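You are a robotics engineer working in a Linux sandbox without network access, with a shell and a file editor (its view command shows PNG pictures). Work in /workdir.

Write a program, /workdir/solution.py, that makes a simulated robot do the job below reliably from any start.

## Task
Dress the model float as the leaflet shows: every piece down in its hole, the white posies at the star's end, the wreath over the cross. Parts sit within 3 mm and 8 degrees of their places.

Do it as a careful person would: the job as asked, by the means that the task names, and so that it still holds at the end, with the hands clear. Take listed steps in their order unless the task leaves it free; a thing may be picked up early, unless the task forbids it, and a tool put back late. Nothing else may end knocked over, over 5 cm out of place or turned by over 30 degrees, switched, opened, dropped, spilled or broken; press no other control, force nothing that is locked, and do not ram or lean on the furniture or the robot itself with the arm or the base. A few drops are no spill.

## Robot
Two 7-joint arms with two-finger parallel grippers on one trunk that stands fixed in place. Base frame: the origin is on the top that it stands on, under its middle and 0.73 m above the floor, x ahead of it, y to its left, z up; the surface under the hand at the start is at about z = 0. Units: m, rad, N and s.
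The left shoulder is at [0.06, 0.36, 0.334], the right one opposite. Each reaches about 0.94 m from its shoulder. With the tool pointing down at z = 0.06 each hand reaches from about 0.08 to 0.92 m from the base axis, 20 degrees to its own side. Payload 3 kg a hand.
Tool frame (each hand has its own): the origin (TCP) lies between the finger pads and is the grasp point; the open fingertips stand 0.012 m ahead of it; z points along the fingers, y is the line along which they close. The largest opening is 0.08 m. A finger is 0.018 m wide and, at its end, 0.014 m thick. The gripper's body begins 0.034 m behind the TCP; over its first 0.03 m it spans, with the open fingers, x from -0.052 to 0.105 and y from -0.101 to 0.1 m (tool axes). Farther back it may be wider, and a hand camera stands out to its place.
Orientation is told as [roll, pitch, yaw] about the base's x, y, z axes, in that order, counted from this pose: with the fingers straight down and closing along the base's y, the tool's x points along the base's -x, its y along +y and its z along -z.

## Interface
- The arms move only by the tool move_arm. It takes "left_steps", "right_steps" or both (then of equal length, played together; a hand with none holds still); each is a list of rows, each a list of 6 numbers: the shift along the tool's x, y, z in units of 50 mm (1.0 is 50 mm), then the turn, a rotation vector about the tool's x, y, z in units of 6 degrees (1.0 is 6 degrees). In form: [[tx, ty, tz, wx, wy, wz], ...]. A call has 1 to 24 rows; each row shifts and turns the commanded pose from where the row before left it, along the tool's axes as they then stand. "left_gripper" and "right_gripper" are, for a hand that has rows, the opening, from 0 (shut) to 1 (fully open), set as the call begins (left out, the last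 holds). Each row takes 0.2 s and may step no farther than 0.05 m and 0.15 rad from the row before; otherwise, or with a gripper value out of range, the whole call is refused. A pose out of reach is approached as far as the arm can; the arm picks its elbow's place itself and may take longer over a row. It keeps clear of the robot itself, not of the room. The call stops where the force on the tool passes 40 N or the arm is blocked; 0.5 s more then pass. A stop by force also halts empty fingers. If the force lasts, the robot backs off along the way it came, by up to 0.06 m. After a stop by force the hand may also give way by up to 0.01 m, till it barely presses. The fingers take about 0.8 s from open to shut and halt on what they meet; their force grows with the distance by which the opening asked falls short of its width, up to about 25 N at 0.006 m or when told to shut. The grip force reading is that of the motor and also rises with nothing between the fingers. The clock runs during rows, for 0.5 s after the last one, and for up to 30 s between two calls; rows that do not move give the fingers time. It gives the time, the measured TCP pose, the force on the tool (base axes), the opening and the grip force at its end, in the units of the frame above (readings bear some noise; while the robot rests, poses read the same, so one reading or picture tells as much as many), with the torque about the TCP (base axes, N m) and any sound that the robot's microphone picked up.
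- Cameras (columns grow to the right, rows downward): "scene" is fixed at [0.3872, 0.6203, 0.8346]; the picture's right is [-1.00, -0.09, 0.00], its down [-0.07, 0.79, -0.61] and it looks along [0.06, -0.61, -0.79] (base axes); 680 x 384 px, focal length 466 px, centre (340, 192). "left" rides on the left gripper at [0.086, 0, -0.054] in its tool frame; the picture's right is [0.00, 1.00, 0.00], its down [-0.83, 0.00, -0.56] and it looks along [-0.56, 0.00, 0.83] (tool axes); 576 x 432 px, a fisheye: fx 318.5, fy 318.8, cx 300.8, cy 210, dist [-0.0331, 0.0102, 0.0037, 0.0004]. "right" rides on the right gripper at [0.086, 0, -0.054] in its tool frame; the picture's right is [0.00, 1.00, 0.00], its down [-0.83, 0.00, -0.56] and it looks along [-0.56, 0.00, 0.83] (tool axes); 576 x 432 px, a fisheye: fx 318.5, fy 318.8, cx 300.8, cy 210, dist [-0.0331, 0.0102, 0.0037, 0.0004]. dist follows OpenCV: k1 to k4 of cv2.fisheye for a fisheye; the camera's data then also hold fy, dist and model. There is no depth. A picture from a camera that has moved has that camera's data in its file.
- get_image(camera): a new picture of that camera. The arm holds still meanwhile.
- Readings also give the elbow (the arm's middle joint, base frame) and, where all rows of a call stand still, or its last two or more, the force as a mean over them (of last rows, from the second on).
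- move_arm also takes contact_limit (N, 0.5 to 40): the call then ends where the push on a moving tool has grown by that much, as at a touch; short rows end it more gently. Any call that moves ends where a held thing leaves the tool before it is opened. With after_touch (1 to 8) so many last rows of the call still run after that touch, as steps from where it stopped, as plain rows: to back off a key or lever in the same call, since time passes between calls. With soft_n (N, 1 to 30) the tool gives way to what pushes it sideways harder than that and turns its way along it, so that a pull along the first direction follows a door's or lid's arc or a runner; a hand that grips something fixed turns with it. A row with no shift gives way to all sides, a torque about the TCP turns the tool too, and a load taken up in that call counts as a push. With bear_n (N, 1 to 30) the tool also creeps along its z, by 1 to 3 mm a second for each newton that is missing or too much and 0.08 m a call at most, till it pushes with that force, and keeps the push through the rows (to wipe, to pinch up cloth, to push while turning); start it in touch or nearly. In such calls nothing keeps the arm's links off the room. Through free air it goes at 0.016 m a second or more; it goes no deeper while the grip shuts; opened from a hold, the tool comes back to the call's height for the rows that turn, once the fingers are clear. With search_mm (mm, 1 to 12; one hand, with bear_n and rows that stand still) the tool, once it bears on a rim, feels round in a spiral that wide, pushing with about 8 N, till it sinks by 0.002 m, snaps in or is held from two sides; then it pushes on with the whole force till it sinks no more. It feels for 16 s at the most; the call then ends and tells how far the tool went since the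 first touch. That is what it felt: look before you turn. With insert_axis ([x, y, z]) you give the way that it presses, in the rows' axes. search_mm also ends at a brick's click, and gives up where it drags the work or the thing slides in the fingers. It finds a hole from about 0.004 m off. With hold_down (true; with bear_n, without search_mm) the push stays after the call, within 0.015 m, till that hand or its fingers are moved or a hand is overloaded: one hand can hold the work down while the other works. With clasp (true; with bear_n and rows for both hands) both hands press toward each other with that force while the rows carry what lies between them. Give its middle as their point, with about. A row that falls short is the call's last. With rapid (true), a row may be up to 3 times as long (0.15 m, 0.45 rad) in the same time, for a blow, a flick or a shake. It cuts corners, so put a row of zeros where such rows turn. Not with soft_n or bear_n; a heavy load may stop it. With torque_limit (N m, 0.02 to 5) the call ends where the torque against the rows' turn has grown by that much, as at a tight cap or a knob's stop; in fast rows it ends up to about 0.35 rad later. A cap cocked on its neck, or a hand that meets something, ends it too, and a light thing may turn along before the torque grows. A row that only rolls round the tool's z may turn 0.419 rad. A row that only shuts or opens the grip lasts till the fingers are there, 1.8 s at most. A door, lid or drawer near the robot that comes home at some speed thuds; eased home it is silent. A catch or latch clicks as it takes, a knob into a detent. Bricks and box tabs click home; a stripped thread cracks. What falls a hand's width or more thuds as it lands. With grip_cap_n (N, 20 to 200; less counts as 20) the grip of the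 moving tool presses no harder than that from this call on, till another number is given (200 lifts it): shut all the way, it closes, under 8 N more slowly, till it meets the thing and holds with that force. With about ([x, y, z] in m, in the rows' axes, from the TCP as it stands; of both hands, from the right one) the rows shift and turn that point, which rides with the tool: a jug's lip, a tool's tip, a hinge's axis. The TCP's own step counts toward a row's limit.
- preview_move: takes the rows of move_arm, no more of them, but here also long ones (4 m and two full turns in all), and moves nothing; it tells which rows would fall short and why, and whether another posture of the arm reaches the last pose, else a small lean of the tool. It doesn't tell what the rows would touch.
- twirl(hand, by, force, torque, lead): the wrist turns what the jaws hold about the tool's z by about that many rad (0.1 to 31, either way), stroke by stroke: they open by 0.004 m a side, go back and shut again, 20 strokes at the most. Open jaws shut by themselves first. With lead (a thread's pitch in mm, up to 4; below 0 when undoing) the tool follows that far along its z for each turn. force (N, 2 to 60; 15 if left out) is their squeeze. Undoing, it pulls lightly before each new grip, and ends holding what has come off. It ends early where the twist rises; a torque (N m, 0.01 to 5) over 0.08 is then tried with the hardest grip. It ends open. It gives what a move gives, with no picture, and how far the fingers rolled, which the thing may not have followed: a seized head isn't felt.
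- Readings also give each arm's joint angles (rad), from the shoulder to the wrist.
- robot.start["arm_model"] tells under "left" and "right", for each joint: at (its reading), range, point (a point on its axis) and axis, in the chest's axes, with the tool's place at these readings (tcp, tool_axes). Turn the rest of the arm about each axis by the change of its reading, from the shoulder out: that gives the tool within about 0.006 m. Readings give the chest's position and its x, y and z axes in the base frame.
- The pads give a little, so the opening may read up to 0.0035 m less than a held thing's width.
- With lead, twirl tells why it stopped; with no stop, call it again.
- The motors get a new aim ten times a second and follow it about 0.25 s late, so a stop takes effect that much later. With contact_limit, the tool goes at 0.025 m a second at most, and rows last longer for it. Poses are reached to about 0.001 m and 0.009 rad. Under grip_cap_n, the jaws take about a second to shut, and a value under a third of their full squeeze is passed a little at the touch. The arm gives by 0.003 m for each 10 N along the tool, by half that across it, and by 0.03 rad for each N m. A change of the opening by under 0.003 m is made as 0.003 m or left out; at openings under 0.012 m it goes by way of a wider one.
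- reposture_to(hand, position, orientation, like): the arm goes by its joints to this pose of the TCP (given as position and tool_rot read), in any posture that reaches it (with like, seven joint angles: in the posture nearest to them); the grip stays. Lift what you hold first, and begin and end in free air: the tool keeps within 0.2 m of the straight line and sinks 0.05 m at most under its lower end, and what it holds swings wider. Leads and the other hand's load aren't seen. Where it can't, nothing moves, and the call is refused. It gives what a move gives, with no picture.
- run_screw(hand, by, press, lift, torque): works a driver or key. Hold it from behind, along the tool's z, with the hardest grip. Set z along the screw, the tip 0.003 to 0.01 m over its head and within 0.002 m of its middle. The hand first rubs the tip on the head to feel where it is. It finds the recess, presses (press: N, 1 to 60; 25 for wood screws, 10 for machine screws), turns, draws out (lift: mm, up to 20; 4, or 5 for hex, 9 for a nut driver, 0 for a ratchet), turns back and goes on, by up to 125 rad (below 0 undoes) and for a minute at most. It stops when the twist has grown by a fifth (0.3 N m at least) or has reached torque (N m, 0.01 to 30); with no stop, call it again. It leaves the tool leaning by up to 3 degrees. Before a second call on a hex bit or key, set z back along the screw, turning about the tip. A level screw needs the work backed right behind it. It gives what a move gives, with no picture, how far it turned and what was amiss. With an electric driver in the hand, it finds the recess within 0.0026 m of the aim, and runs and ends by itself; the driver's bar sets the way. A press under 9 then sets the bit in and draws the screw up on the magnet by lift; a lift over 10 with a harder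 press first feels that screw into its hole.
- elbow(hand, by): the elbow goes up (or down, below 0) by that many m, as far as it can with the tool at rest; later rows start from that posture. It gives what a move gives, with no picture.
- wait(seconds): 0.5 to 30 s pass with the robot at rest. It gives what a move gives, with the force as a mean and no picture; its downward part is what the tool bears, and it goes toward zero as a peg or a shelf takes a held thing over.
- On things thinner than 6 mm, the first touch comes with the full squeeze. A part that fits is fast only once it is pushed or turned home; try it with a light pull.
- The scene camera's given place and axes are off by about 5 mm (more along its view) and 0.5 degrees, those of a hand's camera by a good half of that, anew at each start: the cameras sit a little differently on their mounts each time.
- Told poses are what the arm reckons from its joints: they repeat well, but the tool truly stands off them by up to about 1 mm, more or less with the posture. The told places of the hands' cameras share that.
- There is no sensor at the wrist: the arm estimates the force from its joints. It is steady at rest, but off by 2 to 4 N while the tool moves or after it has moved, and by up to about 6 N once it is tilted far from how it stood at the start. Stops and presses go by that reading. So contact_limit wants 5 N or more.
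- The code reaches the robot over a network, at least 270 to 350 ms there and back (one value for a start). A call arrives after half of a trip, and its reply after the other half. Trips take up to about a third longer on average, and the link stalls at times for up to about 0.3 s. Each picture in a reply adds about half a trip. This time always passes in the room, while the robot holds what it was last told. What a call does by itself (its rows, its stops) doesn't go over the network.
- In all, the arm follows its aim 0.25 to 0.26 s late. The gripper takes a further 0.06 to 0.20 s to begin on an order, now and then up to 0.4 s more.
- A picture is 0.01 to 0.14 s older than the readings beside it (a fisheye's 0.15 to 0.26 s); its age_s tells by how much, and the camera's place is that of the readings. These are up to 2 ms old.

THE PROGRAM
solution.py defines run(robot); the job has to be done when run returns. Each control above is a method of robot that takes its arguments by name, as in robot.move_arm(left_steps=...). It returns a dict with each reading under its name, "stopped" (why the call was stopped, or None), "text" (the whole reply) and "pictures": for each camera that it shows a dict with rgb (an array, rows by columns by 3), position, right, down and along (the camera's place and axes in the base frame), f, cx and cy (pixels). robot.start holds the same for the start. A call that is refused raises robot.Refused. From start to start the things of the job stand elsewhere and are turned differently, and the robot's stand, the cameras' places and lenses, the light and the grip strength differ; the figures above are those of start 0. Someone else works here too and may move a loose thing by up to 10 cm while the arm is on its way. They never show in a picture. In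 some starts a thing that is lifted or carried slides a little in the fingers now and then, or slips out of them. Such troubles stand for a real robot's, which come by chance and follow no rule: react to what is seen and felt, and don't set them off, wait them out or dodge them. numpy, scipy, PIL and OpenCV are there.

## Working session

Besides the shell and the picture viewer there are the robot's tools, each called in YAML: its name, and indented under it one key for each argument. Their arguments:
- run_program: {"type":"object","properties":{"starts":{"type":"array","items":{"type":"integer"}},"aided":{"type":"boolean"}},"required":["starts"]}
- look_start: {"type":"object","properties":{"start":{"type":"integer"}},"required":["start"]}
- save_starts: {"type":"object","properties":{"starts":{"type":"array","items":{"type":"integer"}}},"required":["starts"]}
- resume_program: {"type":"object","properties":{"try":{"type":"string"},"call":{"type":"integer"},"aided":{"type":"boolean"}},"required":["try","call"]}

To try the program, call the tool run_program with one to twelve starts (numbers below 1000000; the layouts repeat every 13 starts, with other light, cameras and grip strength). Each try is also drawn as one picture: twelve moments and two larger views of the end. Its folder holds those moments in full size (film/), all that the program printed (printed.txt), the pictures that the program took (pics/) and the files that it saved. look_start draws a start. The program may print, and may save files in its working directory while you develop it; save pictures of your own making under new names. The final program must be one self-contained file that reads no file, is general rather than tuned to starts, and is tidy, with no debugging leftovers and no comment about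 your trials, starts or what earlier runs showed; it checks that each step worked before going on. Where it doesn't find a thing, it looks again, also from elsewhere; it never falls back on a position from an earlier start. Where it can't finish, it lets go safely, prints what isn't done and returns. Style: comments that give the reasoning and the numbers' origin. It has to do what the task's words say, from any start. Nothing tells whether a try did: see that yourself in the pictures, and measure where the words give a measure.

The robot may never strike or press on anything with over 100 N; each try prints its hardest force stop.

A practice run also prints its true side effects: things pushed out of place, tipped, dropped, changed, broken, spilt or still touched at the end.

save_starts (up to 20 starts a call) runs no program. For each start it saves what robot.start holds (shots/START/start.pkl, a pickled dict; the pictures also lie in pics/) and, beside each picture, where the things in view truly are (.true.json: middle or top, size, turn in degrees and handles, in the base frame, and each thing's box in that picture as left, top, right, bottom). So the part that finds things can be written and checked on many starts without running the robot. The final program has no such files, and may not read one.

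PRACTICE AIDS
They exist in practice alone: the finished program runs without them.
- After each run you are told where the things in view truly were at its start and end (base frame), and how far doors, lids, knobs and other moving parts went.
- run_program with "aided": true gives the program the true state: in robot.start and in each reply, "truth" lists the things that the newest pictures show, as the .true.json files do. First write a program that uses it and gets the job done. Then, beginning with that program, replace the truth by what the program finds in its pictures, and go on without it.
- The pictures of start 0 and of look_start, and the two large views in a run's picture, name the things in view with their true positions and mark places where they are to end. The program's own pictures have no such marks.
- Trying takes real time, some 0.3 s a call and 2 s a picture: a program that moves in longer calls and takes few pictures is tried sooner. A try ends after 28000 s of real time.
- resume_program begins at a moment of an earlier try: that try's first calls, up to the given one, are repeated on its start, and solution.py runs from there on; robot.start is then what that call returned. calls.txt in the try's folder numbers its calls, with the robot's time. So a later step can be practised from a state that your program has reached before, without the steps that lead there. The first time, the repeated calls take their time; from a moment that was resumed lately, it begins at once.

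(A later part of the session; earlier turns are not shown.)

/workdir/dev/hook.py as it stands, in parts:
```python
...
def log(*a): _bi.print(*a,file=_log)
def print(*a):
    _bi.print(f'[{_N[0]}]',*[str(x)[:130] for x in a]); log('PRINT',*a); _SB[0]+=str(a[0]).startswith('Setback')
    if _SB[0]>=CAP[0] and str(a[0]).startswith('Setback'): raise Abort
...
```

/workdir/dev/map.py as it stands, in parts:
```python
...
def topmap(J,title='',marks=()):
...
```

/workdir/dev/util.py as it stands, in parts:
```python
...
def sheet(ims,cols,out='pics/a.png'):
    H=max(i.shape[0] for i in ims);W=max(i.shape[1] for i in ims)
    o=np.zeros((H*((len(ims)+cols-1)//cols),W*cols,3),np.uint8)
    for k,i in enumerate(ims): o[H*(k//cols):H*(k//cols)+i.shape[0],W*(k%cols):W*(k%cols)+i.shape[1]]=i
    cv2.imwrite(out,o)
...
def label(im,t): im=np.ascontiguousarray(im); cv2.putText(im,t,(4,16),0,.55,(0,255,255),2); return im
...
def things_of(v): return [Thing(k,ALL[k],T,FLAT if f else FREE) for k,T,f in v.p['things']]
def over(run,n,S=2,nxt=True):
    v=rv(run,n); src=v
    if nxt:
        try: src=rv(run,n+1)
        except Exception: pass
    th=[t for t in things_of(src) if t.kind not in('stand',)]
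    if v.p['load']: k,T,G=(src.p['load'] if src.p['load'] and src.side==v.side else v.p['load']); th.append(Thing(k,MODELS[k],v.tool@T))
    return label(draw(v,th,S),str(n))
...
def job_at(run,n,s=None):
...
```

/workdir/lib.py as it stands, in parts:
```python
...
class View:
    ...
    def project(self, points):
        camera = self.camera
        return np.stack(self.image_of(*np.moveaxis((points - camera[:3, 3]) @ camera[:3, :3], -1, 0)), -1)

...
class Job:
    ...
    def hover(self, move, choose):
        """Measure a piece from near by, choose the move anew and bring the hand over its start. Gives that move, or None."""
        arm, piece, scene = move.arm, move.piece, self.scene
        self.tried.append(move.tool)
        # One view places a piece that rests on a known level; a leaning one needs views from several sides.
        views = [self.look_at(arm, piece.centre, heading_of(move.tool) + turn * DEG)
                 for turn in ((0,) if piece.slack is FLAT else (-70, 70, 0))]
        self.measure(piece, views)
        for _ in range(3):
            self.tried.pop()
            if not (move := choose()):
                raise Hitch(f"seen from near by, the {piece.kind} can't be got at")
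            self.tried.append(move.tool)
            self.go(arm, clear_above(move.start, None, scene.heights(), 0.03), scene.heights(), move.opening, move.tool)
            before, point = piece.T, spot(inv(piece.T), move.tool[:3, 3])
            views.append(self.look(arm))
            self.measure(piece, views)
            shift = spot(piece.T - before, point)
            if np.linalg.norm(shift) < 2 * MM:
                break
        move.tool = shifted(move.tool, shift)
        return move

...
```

```bash
cd /workdir && export OMP_NUM_THREADS=1 OPENBLAS_NUM_THREADS=1 && awk '/^    \[372\]/{p=1} p{print; n++} n>8{exit}' runs/017_start35/log.txt | cut -c1-330; awk '/^> take <lantern \[ 42/{p=1} p{print; n++} n>40{exit}' runs/017_start35/log.txt | grep -v "fit confirm" | cut -c1-170;  python - <<'E'
from dev.map import *
ims=[]
for r,n in (('017_start35',95),('017_start19',0)):
    if not n:
        import re
        L=open(f'runs/{r}/log.txt').read(); i=L.find("can't be got at"); n=int(re.findall(r'look \w+ v(\d+)',L[:i])[-1]); print(n)
    J,v=job_at(r,n); ims.append(cv2.resize(topmap(J,r),None,fx=1.4,fy=1.4)); ims.append(over(r,n,1.5))
sheet(ims,2)
E
```

```text
    [372] t604 r repo n0 [ 423.6 -115.8  406.1] q [-0.1 -0.5  0.8  2.3 -0.1  1.3 -1. ] F [0. 1. 1.] w80.0   
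    [373] REFUSED right reposture_to [-0.1 -0.5  0.8  2.3 -0.1  1.3 -1. ] [ 0.2 -0.4  1.5  2.  -0.2  1.3 -1.3] the right arm's order was refused: it found no way there; nothing moved
    [374] PREVIEW right hand would fall short: row 14, 15, 16 (row 14: the arm would meet the robot's body; short by 0.023 m and 0.052 rad; another posture of the arm reaches the last pose)
PRINT Setback: the right hand can't get there from its posture.
  chose <candlestick [131. 264.  11.] right foot-4 m4.5 tilt20 op31 sk3 ptilt94> 3.4s
> take <candlestick [131. 264.  11.] right foot-4 m4.5 tilt20 op31 sk3 ptilt94> 
    [375] t611 l repo n0 [536.4 596.9 400.4] q [ 0.8 -0.3 -1.3  2.   0.   1.2 -0.8] F [ 0.  0. -4.] w25.3   
    [376] t614 r repo n0 [170.8 233.5 124.4] q [ 1.1  0.5  0.3  2.1  0.   0.6 -1.2] F [1. 0. 1.] w80.0   
    [377] look right v103
> take <lantern [ 42. 120.  12.] right foot23 m4.5 tilt9 op33 sk0 ptilt87> 
    [753] t1206 l repo n0 [589.6 632.4 380.5] q [ 1.5 -0.3 -1.9  1.8 -0.   1.3 -0.8] F [ 0.  2. -4.] w79.6   
    [754] t1209 r repo n0 [ 67.  119.3 153.5] q [0.5 0.3 1.  2.4 0.4 0.7 1.1] F [2. 0. 1.] w80.0   
    [756] t1211 r move n1 grip=1.0 [ 67.  119.6 123.4] q [0.5 0.3 0.9 2.4 0.3 0.6 1.1] F [2. 1. 1.] w80.0   
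    [757] look right v202
    [758] REFUSED right reposture_to [0.5 0.3 0.9 2.4 0.3 0.6 1.1] [-0.4 -0.6  2.1  2.2  0.3  1.  -0.9] the right arm's order was refused: it found no way there; nothing 
    [760] t1218 r move n24 [ 23.8 164.1 225.1] q [ 0.4  0.4  1.3  2.2 -0.6  1.   0.3] F [1. 1. 0.] w80.0   
    [762] t1221 r move n8 [ 23.8 134.8 124.2] q [ 0.7  0.7  1.1  2.1 -0.9  1.3 -0.1] F [0. 1. 0.] w80.0   
    [763] look right v203
    [765] t1224 r move n3 [ 24.  134.7 224.2] q [ 0.6  0.5  1.3  2.1 -0.7  1.4 -0.2] F [ 0.  1. -1.] w80.0   
    [766] t1226 r repo n0 [ 62.1 134.8 223.7] q [1.1 0.2 0.3 2.1 0.3 1.2 0.6] F [-0.  1.  1.] w80.0   
    [768] t1228 r move n3 grip=1.0 [ 61.2 135.  123.8] q [1.2 0.4 0.3 2.2 0.3 1.  0.6] F [0. 0. 0.] w80.0   
    [769] look right v204
      fit measure lantern n583 s0.51 w0.49 d[-0.1  0.3 -2.8] r[  0.5 -11.2  -0.3] 
  chose  2.8s
PRINT Setback: seen from near by, the lantern can't be got at.
> survey
    [771] t1234 r move n4 [ 59.9 133.6 303.8] q [1.1 0.1 0.4 2.1 0.3 1.4 0.7] F [ 0.  1. -2.] w80.0   
    [772] t1237 r repo n0 [ 423.2 -127.3  354. ] q [ 0.3 -0.3  0.2  2.3  0.1  1.3 -0.1] F [ 0.  2. -0.] w80.0   
    [773] t1239 r repo n0 [ 391.1 -514.6  387.1] q [-0.4 -0.6 -0.   2.5 -0.   1.3 -0.8] F [ 0.  1. -0.] w80.0   
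    [774] t1244 l repo n0 [310.8 299.6 302.6] q [ 0.2 -0.6  0.   2.6  0.1  1.5  0.1] F [ 3.  1. -2.] w79.6   
    [775] look left v205
    [776] t1246 l repo n0 [478.9  48.1 302.9] q [0.3 0.1 0.1 2.1 0.6 1.3 1. ] F [ 1.  3. -4.] w79.6   
    [777] look left v206
    [779] t1248 l move n1 [479.2  48.5 333. ] q [0.3 0.  0.1 2.  0.6 1.3 1. ] F [ 2.  0. -4.] w79.6   
    [780] t1251 l repo n0 [458.4 -29.2 332.5] q [ 0.7  0.4  0.1  1.4 -0.   1.9  0. ] F [ 2.  0. -1.] w79.6   
    [782] t1252 l move n1 grip=1.0 [458.  -28.8 303.3] q [ 0.7  0.4  0.1  1.5 -0.   1.8  0. ] F [ 2.  1. -3.] w79.6   
    [783] look left v207
    [784] t1255 l repo n0 [410.   36.7 303.1] q [ 0.7 -0.1  0.2  2.3 -0.4  1.1 -1.1] F [ 0.  1. -1.] w79.6   
    [785] look left v208
    [786] t1258 l repo n0 [150.9 114.  302.9] q [ 1.1 -0.4  0.2  2.6 -0.1  1.6 -0.3] F [ 2. -1. -2.] w79.6   
    [787] look left v209
    [789] t1262 l move n10 grip=1.0 [228.9 170.9 302.8] q [ 0.8 -0.5  0.   2.6  0.   1.6  0. ] F [-1. -0. -1.] w79.6   
    [790] look left v210
    [791] t1265 l repo n0 [390.8 514.7 387.4] q [-0.4 -0.6 -0.   2.5 -0.   1.2 -0.8] F [ 1. -0. -1.] w79.6   
    [792] t1268 r repo n0 [ 689.2 -270.9  302.2] q [ 0.3  0.7 -0.1  1.1 -0.2  1.9 -0.6] F [1. 0. 1.] w80.0   
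    [793] look right v211
    [795] t1270 r move n1 [ 689.1 -271.3  333.2] q [ 0.3  0.7 -0.1  1.  -0.2  1.9 -0.6] F [-2. -1. -0.] w80.0   
    [796] t1274 r repo n0 [ 696.  -148.9  332.7] q [0.2 0.7 0.1 1.  0.2 1.8 0.6] F [1. 0. 1.] w80.0   
97
```

View /workdir/pics/a.png

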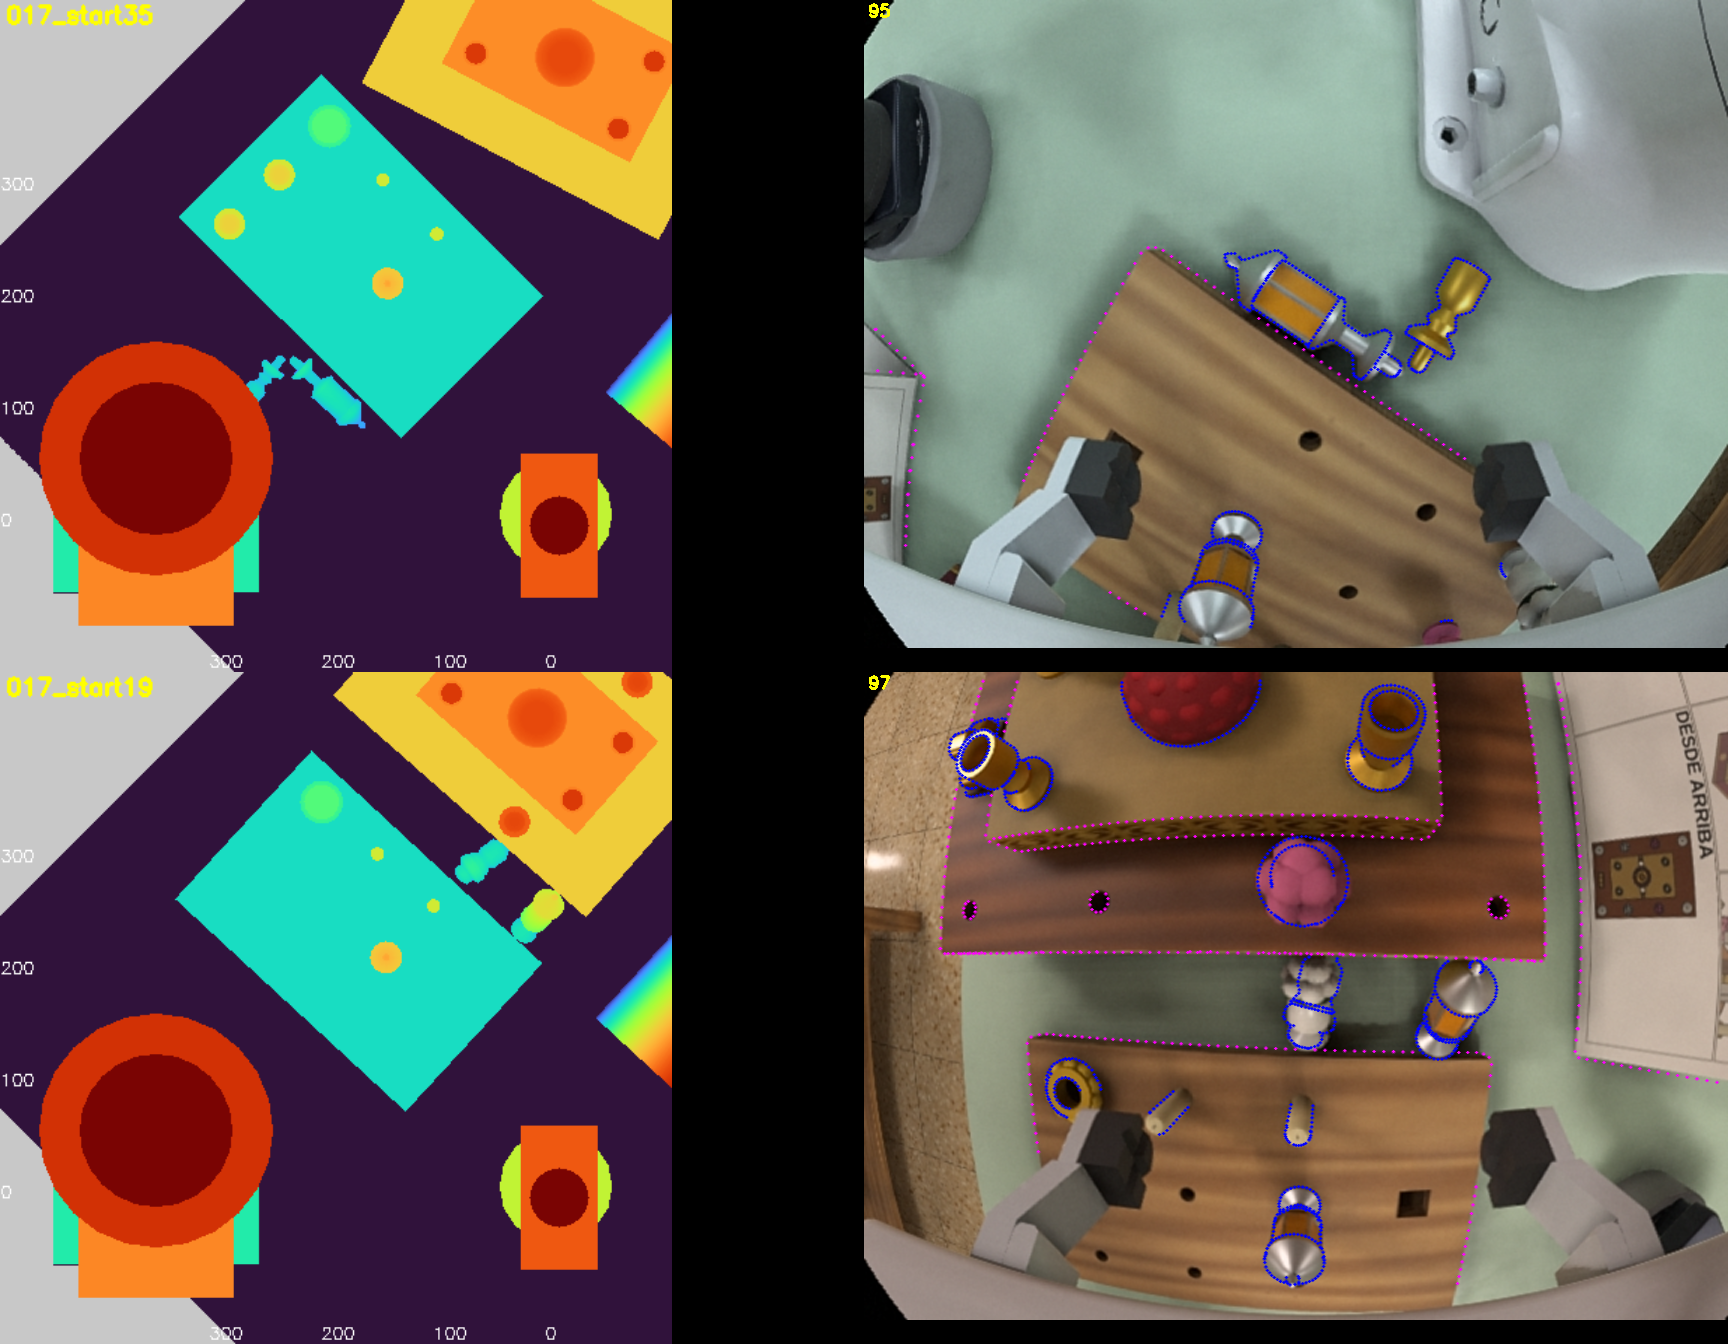

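```bash
cd /workdir && export OMP_NUM_THREADS=1 OPENBLAS_NUM_THREADS=1 && grep -E "^>|PRINT|searched|scene" runs/017_start19/log.txt | cut -c1-200 | sed -n 1,75p;  python - <<'E'
from dev.util import *
ims=[]
for n in (95,96,97,98,99,100):
    v=rv('017_start19',n)
    for t in v.p['truth'] or []:
        if 'white' in t['name'] and t['tilt']>5: print(n,{k:t[k] for k in t if k not in('box',)})
    c=np.array([.3,.072,.027]); im=over('017_start19',n,5); u=(v.project(c)*5).astype(int); o=(max(u[1]-300,0),max(u[0]-325,0))
    ims.append(label(im[o[0]:o[0]+600,o[1]:o[1]+650],str(n)))
    print([((t.centre*1e3).round(1),t.T[:3,2].round(2)) for t in things_of(v) if t.kind=='white posy' and t.T[2,2]<.99])
sheet(ims,3)
E
```

```text
> survey
> tune right 
> tune left 
  scene float [428.  19.] 137.8 boards 2 seated 0 missing {} odd ['lantern[252.  19.  41.]FREE', 'pink posy[ 704. -239.   12.]', 'white posy[304.  64.  12.]', 'pink posy[364. 316.  12.]', 'knocker[574
> take <mound [169. 105.  29.] right head14 m9.0 tilt0 op61 sk0 ptilt0> 
> seat right mound@[0. 0.] 
> take <knocker [574. -25.   9.] left foot-2 m4.5 tilt18 op49 sk1 ptilt97> 
> hand_over left  
> seat right knocker@[   0. -127.] 
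> take <candlestick [ 647. -329.   26.] right head31 m9.0 tilt0 op25 sk0 ptilt0> 
> seat right candlestick@[-34. -72.] 
> take <candlestick [ 625. -159.   34.] right head31 m9.0 tilt0 op25 sk0 ptilt0> 
> seat right candlestick@[ 34. -72.] 
> take <candlestick [261. 204.  34.] right head31 m9.0 tilt0 op25 sk0 ptilt0> 
> seat right candlestick@[-34.  72.] 
> take <candlestick [217. 249.  34.] right head31 m9.0 tilt0 op25 sk0 ptilt0> 
> seat right candlestick@[34. 72.] 
> take <white posy [ 718. -155.   43.] right head45 m9.0 tilt0 op36 sk0 ptilt0> 
> seat right white posy@[-83. -46.] 
> take <pink posy [364. 316.  12.] left head45 m9.0 tilt35 op36 sk0 ptilt85> 
> seat left pink posy@[-83.  46.] 
> take <pink posy [ 704. -240.   12.] right head45 m2.0 tilt27 op38 sk16 ptilt85> 
> seat right pink posy@[83. 46.] 
> choose_clearing white posy[305.  62.  12.]
> search [305.  62.  12.]
  searched: missing {} ['taper[261. 112.  36.] 0.82', 'lantern[252.  19.  41.]FREE 0.67', 'white posy[305.  62.  12.] 0.63']
PRINT Setback: the white posy can't be got at.
> choose_clearing white posy[305.  62.  12.]
> search [305.  62.  12.]
  searched: missing {} ['taper[261. 112.  36.] 0.82', 'lantern[252.  19.  41.]FREE 0.67', 'white posy[305.  62.  12.] 0.63']
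PRINT Setback: the white posy can't be got at.
> choose_clearing white posy[305.  62.  12.]
> search [305.  62.  12.]
  searched: missing {} ['taper[261. 112.  36.] 0.82', 'lantern[252.  19.  41.]FREE 0.67', 'white posy[305.  62.  12.] 0.63']
PRINT Setback: the white posy can't be got at.
> choose_clearing white posy[305.  62.  12.]
> search [305.  62.  12.]
  searched: missing {} ['taper[261. 113.  36.] 0.82', 'lantern[252.  19.  41.]FREE 0.67', 'white posy[305.  62.  12.] 0.63']
PRINT Setback: the white posy can't be got at.
> survey
  scene float [428.  18.] 137.4 boards 2 seated 9 missing {} odd ['lantern[252.  19.  41.]FREE', 'white posy[303.  62.  12.]'] cpu 11
> choose_clearing white posy[303.  62.  12.]
> search [303.  62.  12.]
  searched: missing {} ['lantern[252.  19.  41.]FREE 0.68', 'white posy[303.  62.  12.] 0.63', 'taper[261. 112.  36.] 0.79']
PRINT Setback: the white posy can't be got at.
> choose_clearing white posy[303.  62.  12.]
> search [303.  62.  12.]
  searched: missing {} ['lantern[252.  19.  41.]FREE 0.68', 'white posy[303.  62.  12.] 0.63', 'taper[261. 112.  36.] 0.79']
PRINT Setback: the white posy can't be got at.
> choose_clearing white posy[303.  62.  12.]
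> search [303.  62.  12.]
  searched: missing {} ['lantern[252.  19.  41.]FREE 0.68', 'white posy[303.  62.  12.] 0.63', 'taper[261. 112.  36.] 0.79']
PRINT Setback: the white posy can't be got at.
> choose_clearing white posy[303.  62.  12.]
> search [303.  62.  12.]
  searched: missing {} ['lantern[252.  19.  41.]FREE 0.68', 'white posy[303.  62.  12.] 0.63', 'taper[260. 113.  36.] 0.79']
PRINT Setback: the white posy can't be got at.
> survey
  scene float [428.  18.] 137.6 boards 2 seated 9 missing {} odd ['lantern[252.  19.  42.]FREE', 'white posy[301.  61.  12.]'] cpu 11
> take <lantern [ 621. -252.   53.] right head50 m9.0 tilt0 op35 sk0 ptilt0> 
> seat right lantern@[ -83. -127.] 
> take <lantern [ 578. -211.   54.] right head50 m6.0 tilt0 op35 sk0 ptilt0> 
> seat right lantern@[  83. -127.] 
> take <lantern [215. 154.  53.] right head50 m9.0 tilt0 op35 sk0 ptilt0> 
> seat right lantern@[-83. 127.] 
> take <lantern [252.  19.  42.] right head50 m6.0 tilt7 op35 sk0 ptilt33> 
> seat right lantern@[ 83. 127.] 
> take <taper [ 584. -118.   36.] right head34 m9.0 tilt0 op19 sk0 ptilt0> 
> seat right taper@[-34. -72.] 
> take <taper [261. 112.  36.] right head34 m9.0 tilt0 op19 sk0 ptilt0> 
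> seat right taper@[ 34. -72.] 
> take <taper [ 533. -165.   36.] right head34 m6.0 tilt0 op19 sk0 ptilt0> 
> seat right taper@[-34.  72.] 
> take <taper [307. 163.  36.] right head34 m9.0 tilt0 op19 sk0 ptilt0> 
> seat right taper@[34. 72.] 
95 {'name': 'white posy', 'centre': [0.3, 0.072, 0.027], 'size': [0.03, 0.03, 0.072], 'yaw': 148.0, 'tilt': 47, 'foot_top_z': [-0.01, 0.063]}
[(array([305.3,  61.6,  12.5]), array([-0.57,  0.82,  0.08]))]
96 {'name': 'white posy', 'centre': [0.3, 0.072, 0.027], 'size': [0.03, 0.03, 0.072], 'yaw': 148.0, 'tilt': 47, 'foot_top_z': [-0.01, 0.063]}
[(array([305.3,  61.6,  12.5]), array([-0.57,  0.82,  0.08]))]
97 {'name': 'white posy', 'centre': [0.3, 0.072, 0.027], 'size': [0.03, 0.03, 0.072], 'yaw': 148.0, 'tilt': 47, 'foot_top_z': [-0.01, 0.063]}
[(array([305.3,  61.6,  12.5]), array([-0.57,  0.82,  0.08]))]
98 {'name': 'white posy', 'centre': [0.3, 0.072, 0.027], 'size': [0.03, 0.03, 0.072], 'yaw': 148.0, 'tilt': 47, 'foot_top_z': [-0.01, 0.063]}
[(array([305.3,  61.6,  12.5]), array([-0.57,  0.82,  0.08]))]
99 {'name': 'white posy', 'centre': [0.3, 0.072, 0.027], 'size': [0.03, 0.03, 0.072], 'yaw': 148.0, 'tilt': 47, 'foot_top_z': [-0.01, 0.063]}
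[(array([305.3,  61.6,  12.5]), array([-0.57,  0.82,  0.08]))]
100 {'name': 'white posy', 'centre': [0.3, 0.072, 0.027], 'size': [0.03, 0.03, 0.072], 'yaw': 148.0, 'tilt': 47, 'foot_top_z': [-0.01, 0.063]}
[(array([305.3,  61.6,  12.5]), array([-0.57,  0.82,  0.08]))]
```

View /workdir/pics/a.png

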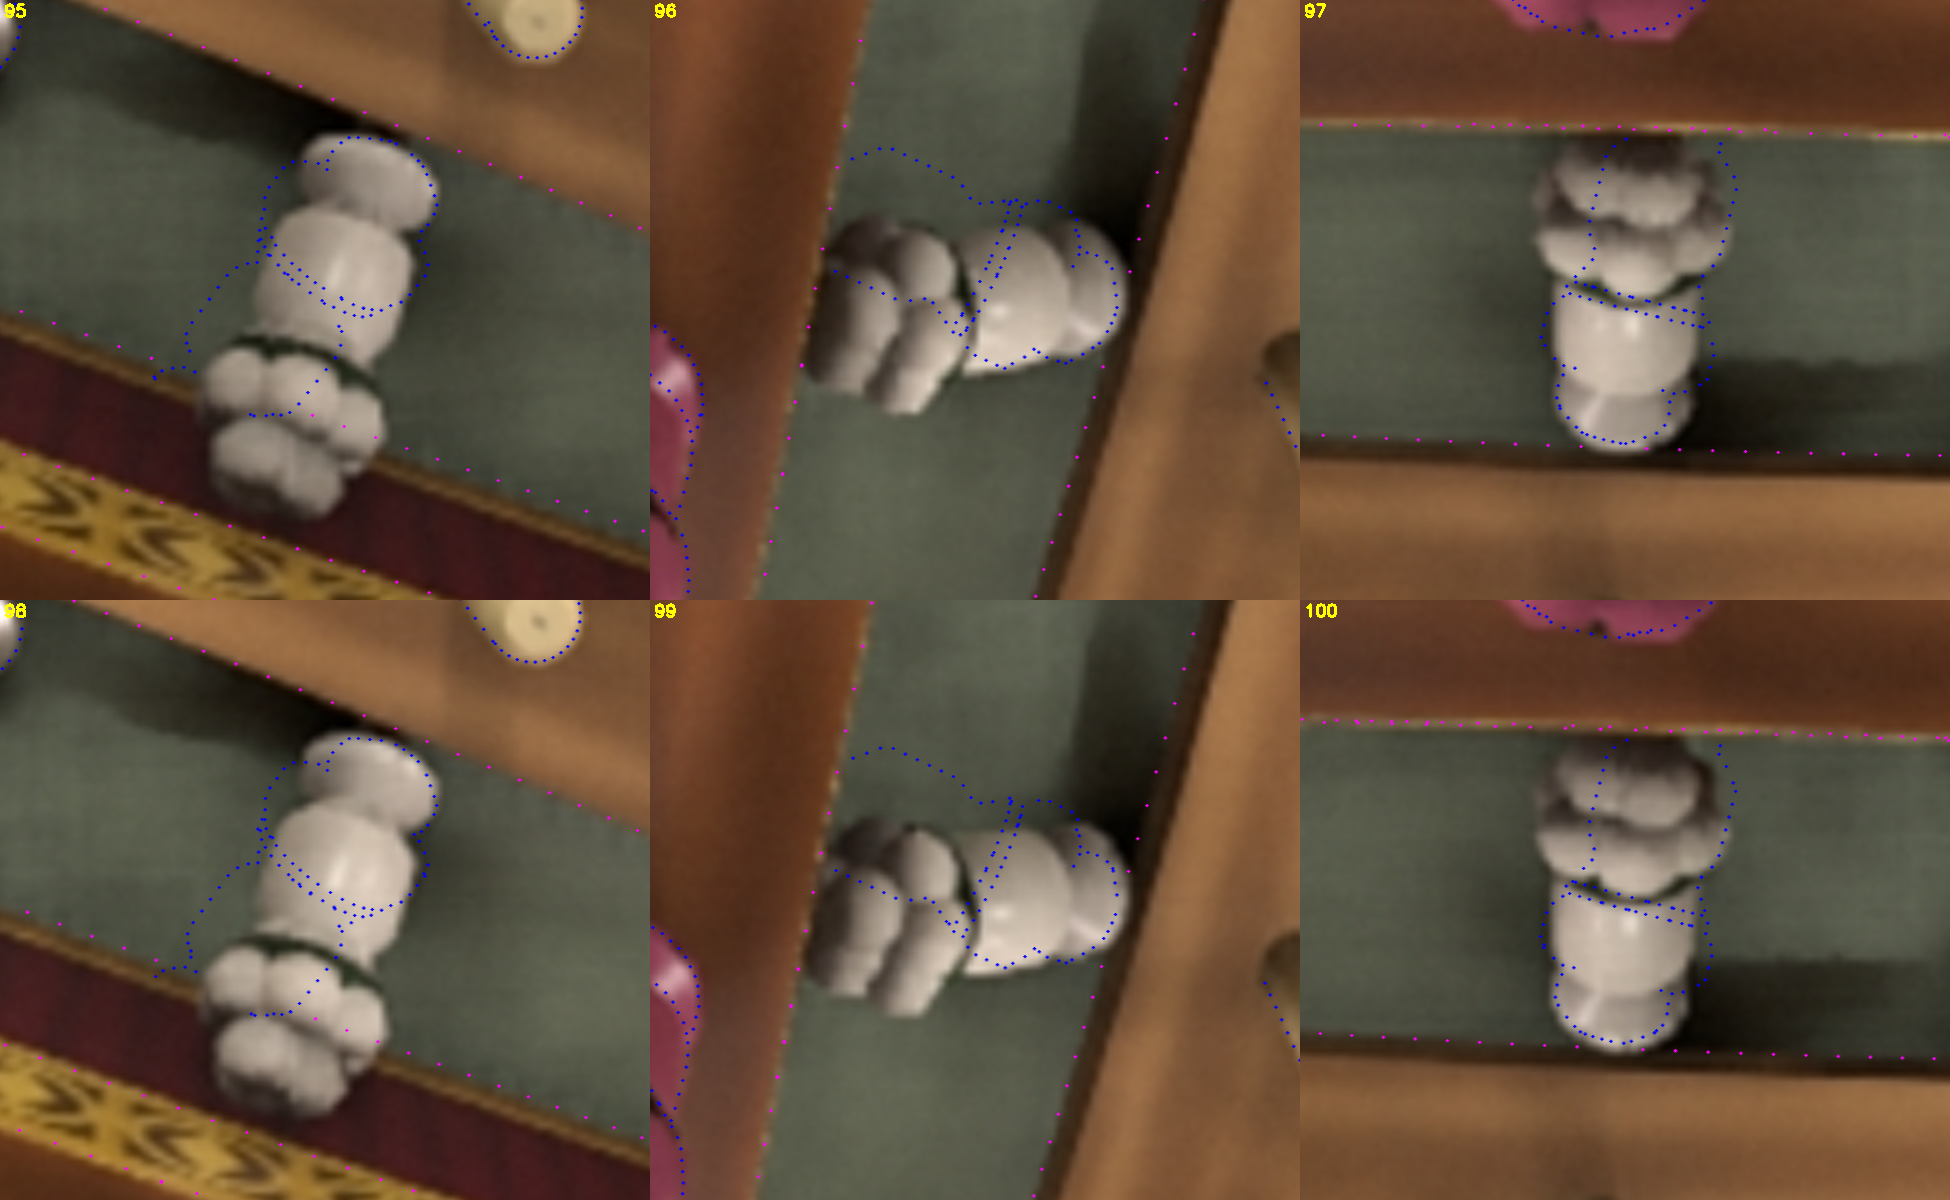

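```bash
cd /workdir && cp -r src bak/src_ctx10 && cat dev/sub.py && cat dev/sim.py | head -120 && cat src/47_finding.py | sed -n 1,202p | grep -nE "^def |^class |    def "
```

```text
def sub(f,a,b,n=1):
    f='/workdir/'+f; s=open(f).read(); assert s.count(a)>=1,(f,a); open(f,'w').write(s.replace(a,b) if n==0 else s.replace(a,b,n))
def cut(f,a,b,new=''):
    f='/workdir/'+f; s=open(f).read(); i=s.index(a); j=s.index(b,i) if b else len(s); open(f,'w').write(s[:i]+new+s[j:])
# kinematic fake robot on the saved scenes: python -m dev.sim starts
from dev.f3 import *
import lib
class Fake:
    class Refused(Exception): pass
    def __init__(s,J): s.J=J; s.A={a.side:a for a in J.arms}; s.t=0; s.n=0; s.gap=9; s.next=0; s.room=9; s.rep=0
    def roll(s,k):
        side='left' if 'left_steps' in k else 'right'; a=s.A[side]; T=a.tool; q=a.joints; Q=[]; ok=True
        rows=k[side+'_steps']; assert 1<=len(rows)<=24
        for r in rows:
            r=np.array(r); assert np.linalg.norm(r[:3])<=1.0001 and np.linalg.norm(r[3:])*6*DEG<=.15
            T=T@pose(r[:3]*.05,rot(r[3:]*6*DEG)); q,sp=a.solve(T[None],q,5); q=q[0]; Q.append(q); ok&=sp[0]>=0
        return a,T,np.array(Q),ok
    def preview_move(s,**k): s.t+=.35; return {'text':'ok' if s.roll(k)[3] else 'short by'}
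    def done(s,a,T,Q):
        g=gap_between(a,Q,a.other.joints[None]).min()
        if not s.handing and g<.01: print('   GAP %.3f'%g,a.side,(T[:3,3]*1e3).round())
        put(a,T,Q[-1]); s.n+=1; return {'stopped':None,'t':s.t}
    handing=False
    def move_arm(s,**k):
        a,T,Q,ok=s.roll(k); s.t+=.85+.2*len(Q)*(2 if 'contact_limit' in k else 1)
        if not ok: print('   SHORT')
        g=k.get(a.side+'_gripper')
        if g is not None: a.readings[a.side+'_width']=g*OPEN if g>0 else s.next
        return s.done(a,T,Q)
    def reposture_to(s,hand,position,like,orientation):
        a=s.A[hand]; T=pose(position,Rotation.from_euler('xyz',orientation).as_matrix()@FINGERS_DOWN); s.t+=1+1.55*np.abs(a.joints-like).max(); s.rep+=1
        return s.done(a,T,np.linspace(a.joints,like,20))
class V:
    def __init__(s): s.robot_parts=[]
class F:
    def __init__(s,model,T,views,slack,frame=None,others=(),spreads=()):
        s.T=T; s.support=s.weakest=.8; s.count=100
        if slack is FIRM: s.T=frame@pose(RANDOM.normal(size=3)*(.7*MM,.4*MM,0))@inv(frame)@T
        elif model.radius<.1 and slack is not SETTLED: s.T=shifted(T,RANDOM.normal(size=3)*(.3*MM,.3*MM,0))
lib.Fit=F
def look(a): a.robot.t+=1.2; return V()
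Arm.look=look
def survey(J):
    for arm in J.arms:
        for x,y,h,l in SWEEP[arm.side]:
            try: J.look_at(arm,(x,y,0),h*DEG,l,.39,UNSEEN)
            except Hitch as e: print('   survey',e)
    for arm in J.arms[::-1]:
        if not arm.calibrated: J.tune(arm,[])
    J.sure=True
Job.survey=survey; lib.calibrate=lambda *a:None; lib.Backdrop=lambda *a:None
def find_pieces(S,b,guesses=()):
    for p in guesses:
        P=p.T; R=min(p.model.rests[1:],key=lambda R:abs(R[2,2]-P[2,2])); R=flat_pose(0,0,0,np.arctan2(P[1,2],P[0,2])-np.arctan2(R[1,2],R[0,2]))@R
        c=p.centre*(1,1,0); S.loose.append(Thing(p.kind,p.model,shifted(R,c+UP*S.level(c)))); print('   LAID/PUSHED',p.kind,(c*1e3).round(),'tilt %.0f'%(angle(R[:3,2],UP)/DEG))
Scene.find_pieces=find_pieces
_c=Job.close_on
def c(J,arm,piece,site,op): arm.robot.next=site.width; _c(J,arm,piece,site,op); arm.robot.next=0
Job.close_on=c
_h=Job.hand_over
def h(J,g,*a): g.robot.handing=True; print('   handover',g.load.kind,g.side); _h(J,g,*a); g.robot.handing=False
Job.hand_over=h
def simulate(s,edit=None):
    J=job_of(s); R=Fake(J); t0=time.process_time()
    if edit: edit(J.scene)
    for k in MODELS:
        if J.scene.missing(k): print(s,'missing',k)
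    for a in J.arms: a.robot=R; a.readings.update({k:v for k,v in load(f'shots/{s}/start.pkl').items() if k.startswith(a.side)})
    print('start',s); J.run(); print(s,'robot t %.0f calls %d repostures %d cpu %.0f'%(R.t,R.n,R.rep,time.process_time()-t0),flush=True)
if __name__=='__main__':
    for s in list(map(int,sys.argv[1:])) or STARTS: simulate(s)
8:def likelihoods():
31:def tints(view, white):
36:def table_colour(views):
47:class Backdrop:
50:    def __init__(self, view, table=None, things=()):
65:    def paint(self, thing):
70:    def with_things(self, things):
77:    def gain(self, x, y, z, materials, behind):
84:    def gain_at(self, points, materials, behind):
87:    def likelihood_at(self, points, material):
92:def judge(backdrops, model, poses, every=1):
107:def distinct(poses, totals, count, turns):
119:def climb(backdrops, model, poses, spreads, rounds, every=1):
131:def facing(backdrops, point, count):
137:class Table:
140:    def __init__(self, backdrops):
148:    def inside_by(self, points):
152:def find_fixture(backdrops, kind, model):
168:def unexplained(backdrops, material, allowed):
188:def guesses_around(backdrops, kind, material, seed, level):
```

```bash
cd /workdir && sed -n 40,202p src/47_finding.py; cat dev/f3.py
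```

```text
    hue = np.log(rgb[:, [0, 2]] / rgb[:, [1]])
    alike = hue[:, 0] < np.percentile(hue[:, 0], 15)
    for _ in range(3):
        alike = np.linalg.norm(hue - np.median(hue[alike], axis=0), axis=1) < 0.04
    return np.exp(np.insert(np.median(hue[alike], axis=0), 1, 0)) * np.median(rgb[alike, 1])


class Backdrop:
    """A view at half size, with how far off and how likely each pixel is by the things known so far."""

    def __init__(self, view, table=None, things=()):
        self.view, self.rays = view, view.rays(HALF_SIZE).astype(np.float32)
        steps = np.clip((tints(view, view.white) - TINT_LOW) / TINT_STEP + 0.5, 0, np.array(TINT_COUNT) - 1)
        self.tint = np.ravel_multi_index(steps.astype(int).T, TINT_COUNT).astype(np.int32)
        self.depth = view.eye[2] / np.maximum(-self.rays[:, 2], 0.05)
        self.known = LIKELIHOOD[MATERIAL["anything"], self.tint]
        if table is not None:
            on_table = table.inside_by(view.eye + self.rays * self.depth[:, None]) > 0.015
            beyond = np.max([LIKELIHOOD[MATERIAL[name], self.tint] for name in ("table", "floor", "robot")], axis=0)
            self.known = np.where(on_table, LIKELIHOOD[MATERIAL["table"], self.tint], beyond)
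        self.depth = np.minimum(self.depth, view.behind_hand(self.rays, 1.5 * MM))
        self.depth[np.linalg.norm(HALF_SIZE - view.middle, axis=1) > 325] = 0  # outside the lens's circle
        for thing in [*view.robot_parts, *things]:
            self.paint(thing)

    def paint(self, thing):
        depth, material = thing.model.cast(thing.T, self.view.eye, self.rays)
        front = depth < self.depth
        self.depth[front], self.known[front] = depth[front], LIKELIHOOD[material[front], self.tint[front]]

    def with_things(self, things):
        more = copy.copy(self)
        more.depth, more.known = self.depth.copy(), self.known.copy()
        for thing in things:
            more.paint(thing)
        return more

    def gain(self, x, y, z, materials, behind):
        """For points in the camera's axes: by how much their materials explain the picture better, and if they show."""
        column, row = (np.rint(v / 2).astype(np.int32) for v in self.view.image_of(x, y, z))
        pixel = np.clip(row, 0, 215) * 288 + np.clip(column, 0, 287)
        shows = (pixel == row * 288 + column) & (column < 288) & (np.sqrt(x * x + y * y + z * z) < self.depth[pixel] + behind)
        return np.clip(LIKELIHOOD[materials, self.tint[pixel]] - self.known[pixel], -3, 3) * shows, shows

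    def gain_at(self, points, materials, behind):
        return self.gain(*carry(inv(self.view.camera), points).T, materials, behind)

    def likelihood_at(self, points, material):
        """How much more the points that show look like this material than like a hole."""
        return np.sum(self.gain_at(points, MATERIAL[material], 3 * MM)[0] - self.gain_at(points, MATERIAL["hole"], 3 * MM)[0])


def judge(backdrops, model, poses, every=1):
    """For each pose: the gain summed over the solid angle that shows, its mean, and how many whole views that is."""
    total, area, views = np.zeros((3, len(poses)))
    for backdrop in backdrops:
        T = (inv(backdrop.view.camera) @ poses).astype(np.float32)
        shown = model.shown[((spot(inv(T), (0, 0, 0)) - model.centre) @ SIDES.T).argmax(1), ::every]
        points = T[:, :3, :3] @ model.skin[::every].T.astype(np.float32) + T[:, :3, 3:]
        gain, shows = backdrop.gain(*np.swapaxes(points, 0, 1), model.skin_materials[::every], 3 * MM)
        shown = shown / (points * points).sum(1)
        total += (gain * shown).sum(1)
        area += (shows * shown).sum(1)
        views += (shows * shown).sum(1) / shown.sum(1)
    return total, total / np.maximum(area, 1e-9), views


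def distinct(poses, totals, count, turns):
    """The best of the poses that differ by 40 degrees or 4 cm, for a thing that has so many like turns about its axis."""
    chosen, totals = [], totals.copy()
    while len(chosen) < count and np.isfinite(totals).any():
        chosen.append(poses[totals.argmax()])
        change = inv(chosen[-1]) @ poses
        spin = np.angle(np.exp(1j * turns * np.arctan2(change[:, 1, 0], change[:, 0, 0]))) / max(turns, 1)
        totals[(change[:, 2, 2] > np.cos(40 * DEG)) & (np.abs(spin) < 40 * DEG)
               & (np.linalg.norm(change[:, :3, 3], axis=1) < 0.04)] = -np.inf
    return np.array(chosen)


def climb(backdrops, model, poses, spreads, rounds, every=1):
    """Better each pose by ever smaller random changes (three shifts, three turns). Gives the poses and their totals."""
    for shrink in 0.72 ** np.arange(rounds):
        change = RANDOM.normal(size=(20, len(poses), 6)) * spreads * shrink
        change[0] = 0
        centres = spot(poses, model.centre)
        tries = pose(centres + change[..., :3], rot(change[..., 3:].reshape(-1, 3)).reshape(20, -1, 3, 3)) @ shifted(poses, -centres)
        totals = judge(backdrops, model, tries.reshape(-1, 4, 4), every)[0].reshape(20, -1)
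        poses = tries[totals.argmax(0), np.arange(len(poses))]
    return poses, totals.max(0)


def facing(backdrops, point, count):
    """The views that show a point largest."""
    seeing = [b for b in backdrops if b.view.inside(b.view.project(point), -20)]
    return sorted(seeing, key=lambda b: np.linalg.norm(b.view.eye - point))[:count]


class Table:
    """The table top's outline: the convex hull of the largest patch that has its colour in the views."""

    def __init__(self, backdrops):
        cells = np.moveaxis(np.mgrid[-0.3:1.1:0.01, -0.9:0.9:0.01, 0:1], 0, -1)[:, :, 0]
        gain = sum(b.gain_at(cells.reshape(-1, 3), MATERIAL["table"], MM)[0] for b in backdrops)
        green = cv2.morphologyEx((gain.reshape(cells.shape[:2]) > 1).astype(np.uint8), cv2.MORPH_OPEN, np.ones((2, 2)))
        _, patches, sizes, _ = cv2.connectedComponentsWithStats(cv2.dilate(green, np.ones((9, 9))))
        largest = (patches == 1 + sizes[1:, cv2.CC_STAT_AREA].argmax()) & (green > 0)
        self.sides = ConvexHull(cells[largest][:, :2]).equations

    def inside_by(self, points):
        return -(points[..., :2] @ self.sides[:, :2].T + self.sides[:, 2]).max(-1)


def find_fixture(backdrops, kind, model):
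    """The best place for a large thing that stands flat on the table, anywhere in front of the robot."""
    x, y, yaw = np.mgrid[0.1:0.85:0.05, -0.5:0.51:0.05, 0:360:24].reshape(3, -1)
    poses = pose(np.stack([x, y, 0 * x], 1), rot(np.outer(yaw * DEG, UP)))
    totals = np.concatenate([judge(backdrops, model, part, every=10)[0] for part in np.array_split(poses, 4)])
    for count, spread, every in ((16, 0.025, 8), (5, 0.025, 5), (2, 0.012, 2), (1, 0.005, 1)):
        poses, totals = climb(backdrops, model, distinct(poses, totals, count, 1), spread * np.array([1, 1, 0, 0, 0, 7]), 5, every)
    T = poses[totals.argmax()]
    return Thing(kind, model, T) if judge(backdrops, model, T[None])[1][0] > 1 else None


# The materials that give pieces away.
TELLTALES = {"red": ["mound"], "pink": ["pink posy"], "wax": ["taper"], "silver": ["lantern"], "amber": ["lantern"],
             "white": ["white posy", "cross"], "gold": ["candlestick", "knocker"], "yellow": ["wreath"]}


def unexplained(backdrops, material, allowed):
    """Places where the views agree on a material that the known things don't account for."""
    index, cell, points = MATERIAL[material], 6 * MM, [np.zeros((0, 3))]
    for b in backdrops:
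        odd = (LIKELIHOOD[index, b.tint] - b.known > 2.5).astype(np.uint8).reshape(216, 288)
        odd = np.flatnonzero(cv2.erode(odd, np.ones((2, 2))).ravel() * (b.depth > 0.1) * (b.rays[:, 2] < -0.3))
        odd = odd[::1 + len(odd) // 400]
        back = np.arange(0.004, 0.13, cell) / -b.rays[odd, 2:]
        points.append((b.view.eye + b.rays[odd, None] * (b.depth[odd, None] - back)[..., None]).reshape(-1, 3))
    cells = np.round(np.vstack(points) / cell)
    points = cells[np.unique(cells @ (1e8, 1e4, 1), return_index=True)[1]] * cell
    points = points[allowed(points)]
    gain, views = np.sum([b.gain_at(points, index, 0) for b in backdrops], axis=0)
    merit, seeds = gain / (views + 1), []
    while merit.max(initial=0) > 1.1 and len(seeds) < 8:
        seeds.append(points[merit.argmax()])
        merit[np.linalg.norm(points - seeds[-1], axis=1) < 0.025] = 0
    return seeds


def guesses_around(backdrops, kind, material, seed, level):
    """Good poses of a piece that have this material at the seed: at rest on the level under it, and of any turn."""
    model, n = MODELS[kind], 400
    skin = model.skin[model.skin_materials == MATERIAL[material]]
    anchors = pose(skin[RANDOM.integers(len(skin), size=n)])
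    rests = model.rests[RANDOM.integers(0 if level > 0 else 1, len(model.rests), n)]
    rests = pose(UP * level, rot(np.outer(RANDOM.uniform(-np.pi, np.pi, n), UP))) @ rests
    rests = shifted(rests, (seed - (rests @ anchors)[:, :3, 3]) * (1, 1, 0))
    free = pose(seed, Rotation.from_quat(RANDOM.normal(size=(n, 4))).as_matrix()) @ inv(anchors)
    guesses = []
    for poses, slack, count, rounds in ((rests, FLAT, 10 if TURNS[kind] else 4, 5), (free, FREE, 4, 8)):
        poses = distinct(poses, judge(backdrops, model, poses, every=2)[0], count, TURNS[kind])
        poses, totals = climb(backdrops, model, poses, slack * 1.5, rounds, every=2)
        guesses += [Thing(kind, model, T, slack) for T in distinct(poses, totals, count, TURNS[kind])]
    return guesses
# rebuild scenes offline from the saved surveys: python -m dev.f3 v|q starts
from dev.util import *
import sys
def arms_of(s):
    r=Rb(); r.start=load(f'shots/{s}/start.pkl'); J=Job(r); return J
def report(s,S,verbose=True):
    TR=[t for t in truth(s) if t['name'] in KIND]; used=set(); out=[]
    for p in S.loose:
        d=[np.linalg.norm(p.centre-t['centre']) for t in TR]; k=int(np.argmin(d)); t=TR[k]
        tilt=np.degrees(angle(p.T[:3,2],UP))
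        if d[k]<.02: used.add(k); e=(p.centre-t['centre'])*1e3; bad=KIND[t['name']]!=p.kind or np.abs(e).max()>3 or abs(tilt-t['tilt'])>8; x=f"{'**' if bad else ''} {KIND[t['name']]} {e.round(1)} tilt{t['tilt']}"
        else: x='(no truth)'; bad=tilt>8
        if verbose or bad or p.slack is FREE: print('  %-12s'%p.kind,(p.centre*1e3).round(),'tilt %.0f'%tilt,'FREE' if p.slack is FREE else '','%.2f'%p.support,x)
    print(s,'missing',{k:S.missing(k) for k in MODELS if S.missing(k)},'unmatched truth',[(t['name'],t['centre']) for k,t in enumerate(TR) if k not in used],'lowest',np.sort([p.support for p in S.loose])[:3])
def build(s):
    J=arms_of(s); VV={}
    for a in J.arms:
        VV[a]=[mkview(f,a.side,a.mount) for f in sorted(glob.glob(f'{SURV[s]}/{a.side[0]}[0-5].pkl'))]
        a.white[:]=table_colour(VV[a])
        for v in VV[a]: v.white=a.white
    V=[v for a in J.arms for v in VV[a]]; S=Scene(V,J.arms)
    for a in J.arms[::-1]: calibrate(S.float,VV[a],a.mount)
    S.take_stock(V,None); return S,V
def save(s,S):
    pickle.dump((S.table,[(t.kind,t.T,t.slack is FLAT) for t in S.things]),open(f'dev/scene{s}.pkl','wb'))
def job_of(s):
    J=arms_of(s); table,th=load(f'dev/scene{s}.pkl'); th=[Thing(k,ALL[k],T,FLAT if f else FREE) for k,T,f in th]
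    S=Scene.__new__(Scene); S.arms=J.arms; g=lambda k:[t for t in th if t.kind==k]
    S.stand,S.float,S.boards,S.leaflet=g('stand')[0],g('float')[0],g('board'),(g('leaflet')+[None])[0]
    S.table=table; S.loose=[t for t in th if t.kind in MODELS]; S.seated={}; J.scene=S
    for a in J.arms:
        put(a,a.forward(home(a)[None])[0][0],home(a))
    return J
def put(a,T,q):
    a.readings[a.side+'_position']=T[:3,3]; a.readings[a.side+'_tool_rot']=Rotation.from_matrix(T[:3,:3]@FINGERS_DOWN).as_euler('xyz'); a.readings[a.side+'_joint angles']=q
STARTS=[0,1,2,3,4,5,6,7,8,22,10,11,12]
if __name__=='__main__':
  for s in list(map(int,sys.argv[2:])) or STARTS:
    t0=time.process_time(); S,V=build(s); print('t %.1f'%(time.process_time()-t0),end=' '); report(s,S,sys.argv[1]=='v'); save(s,S)
```

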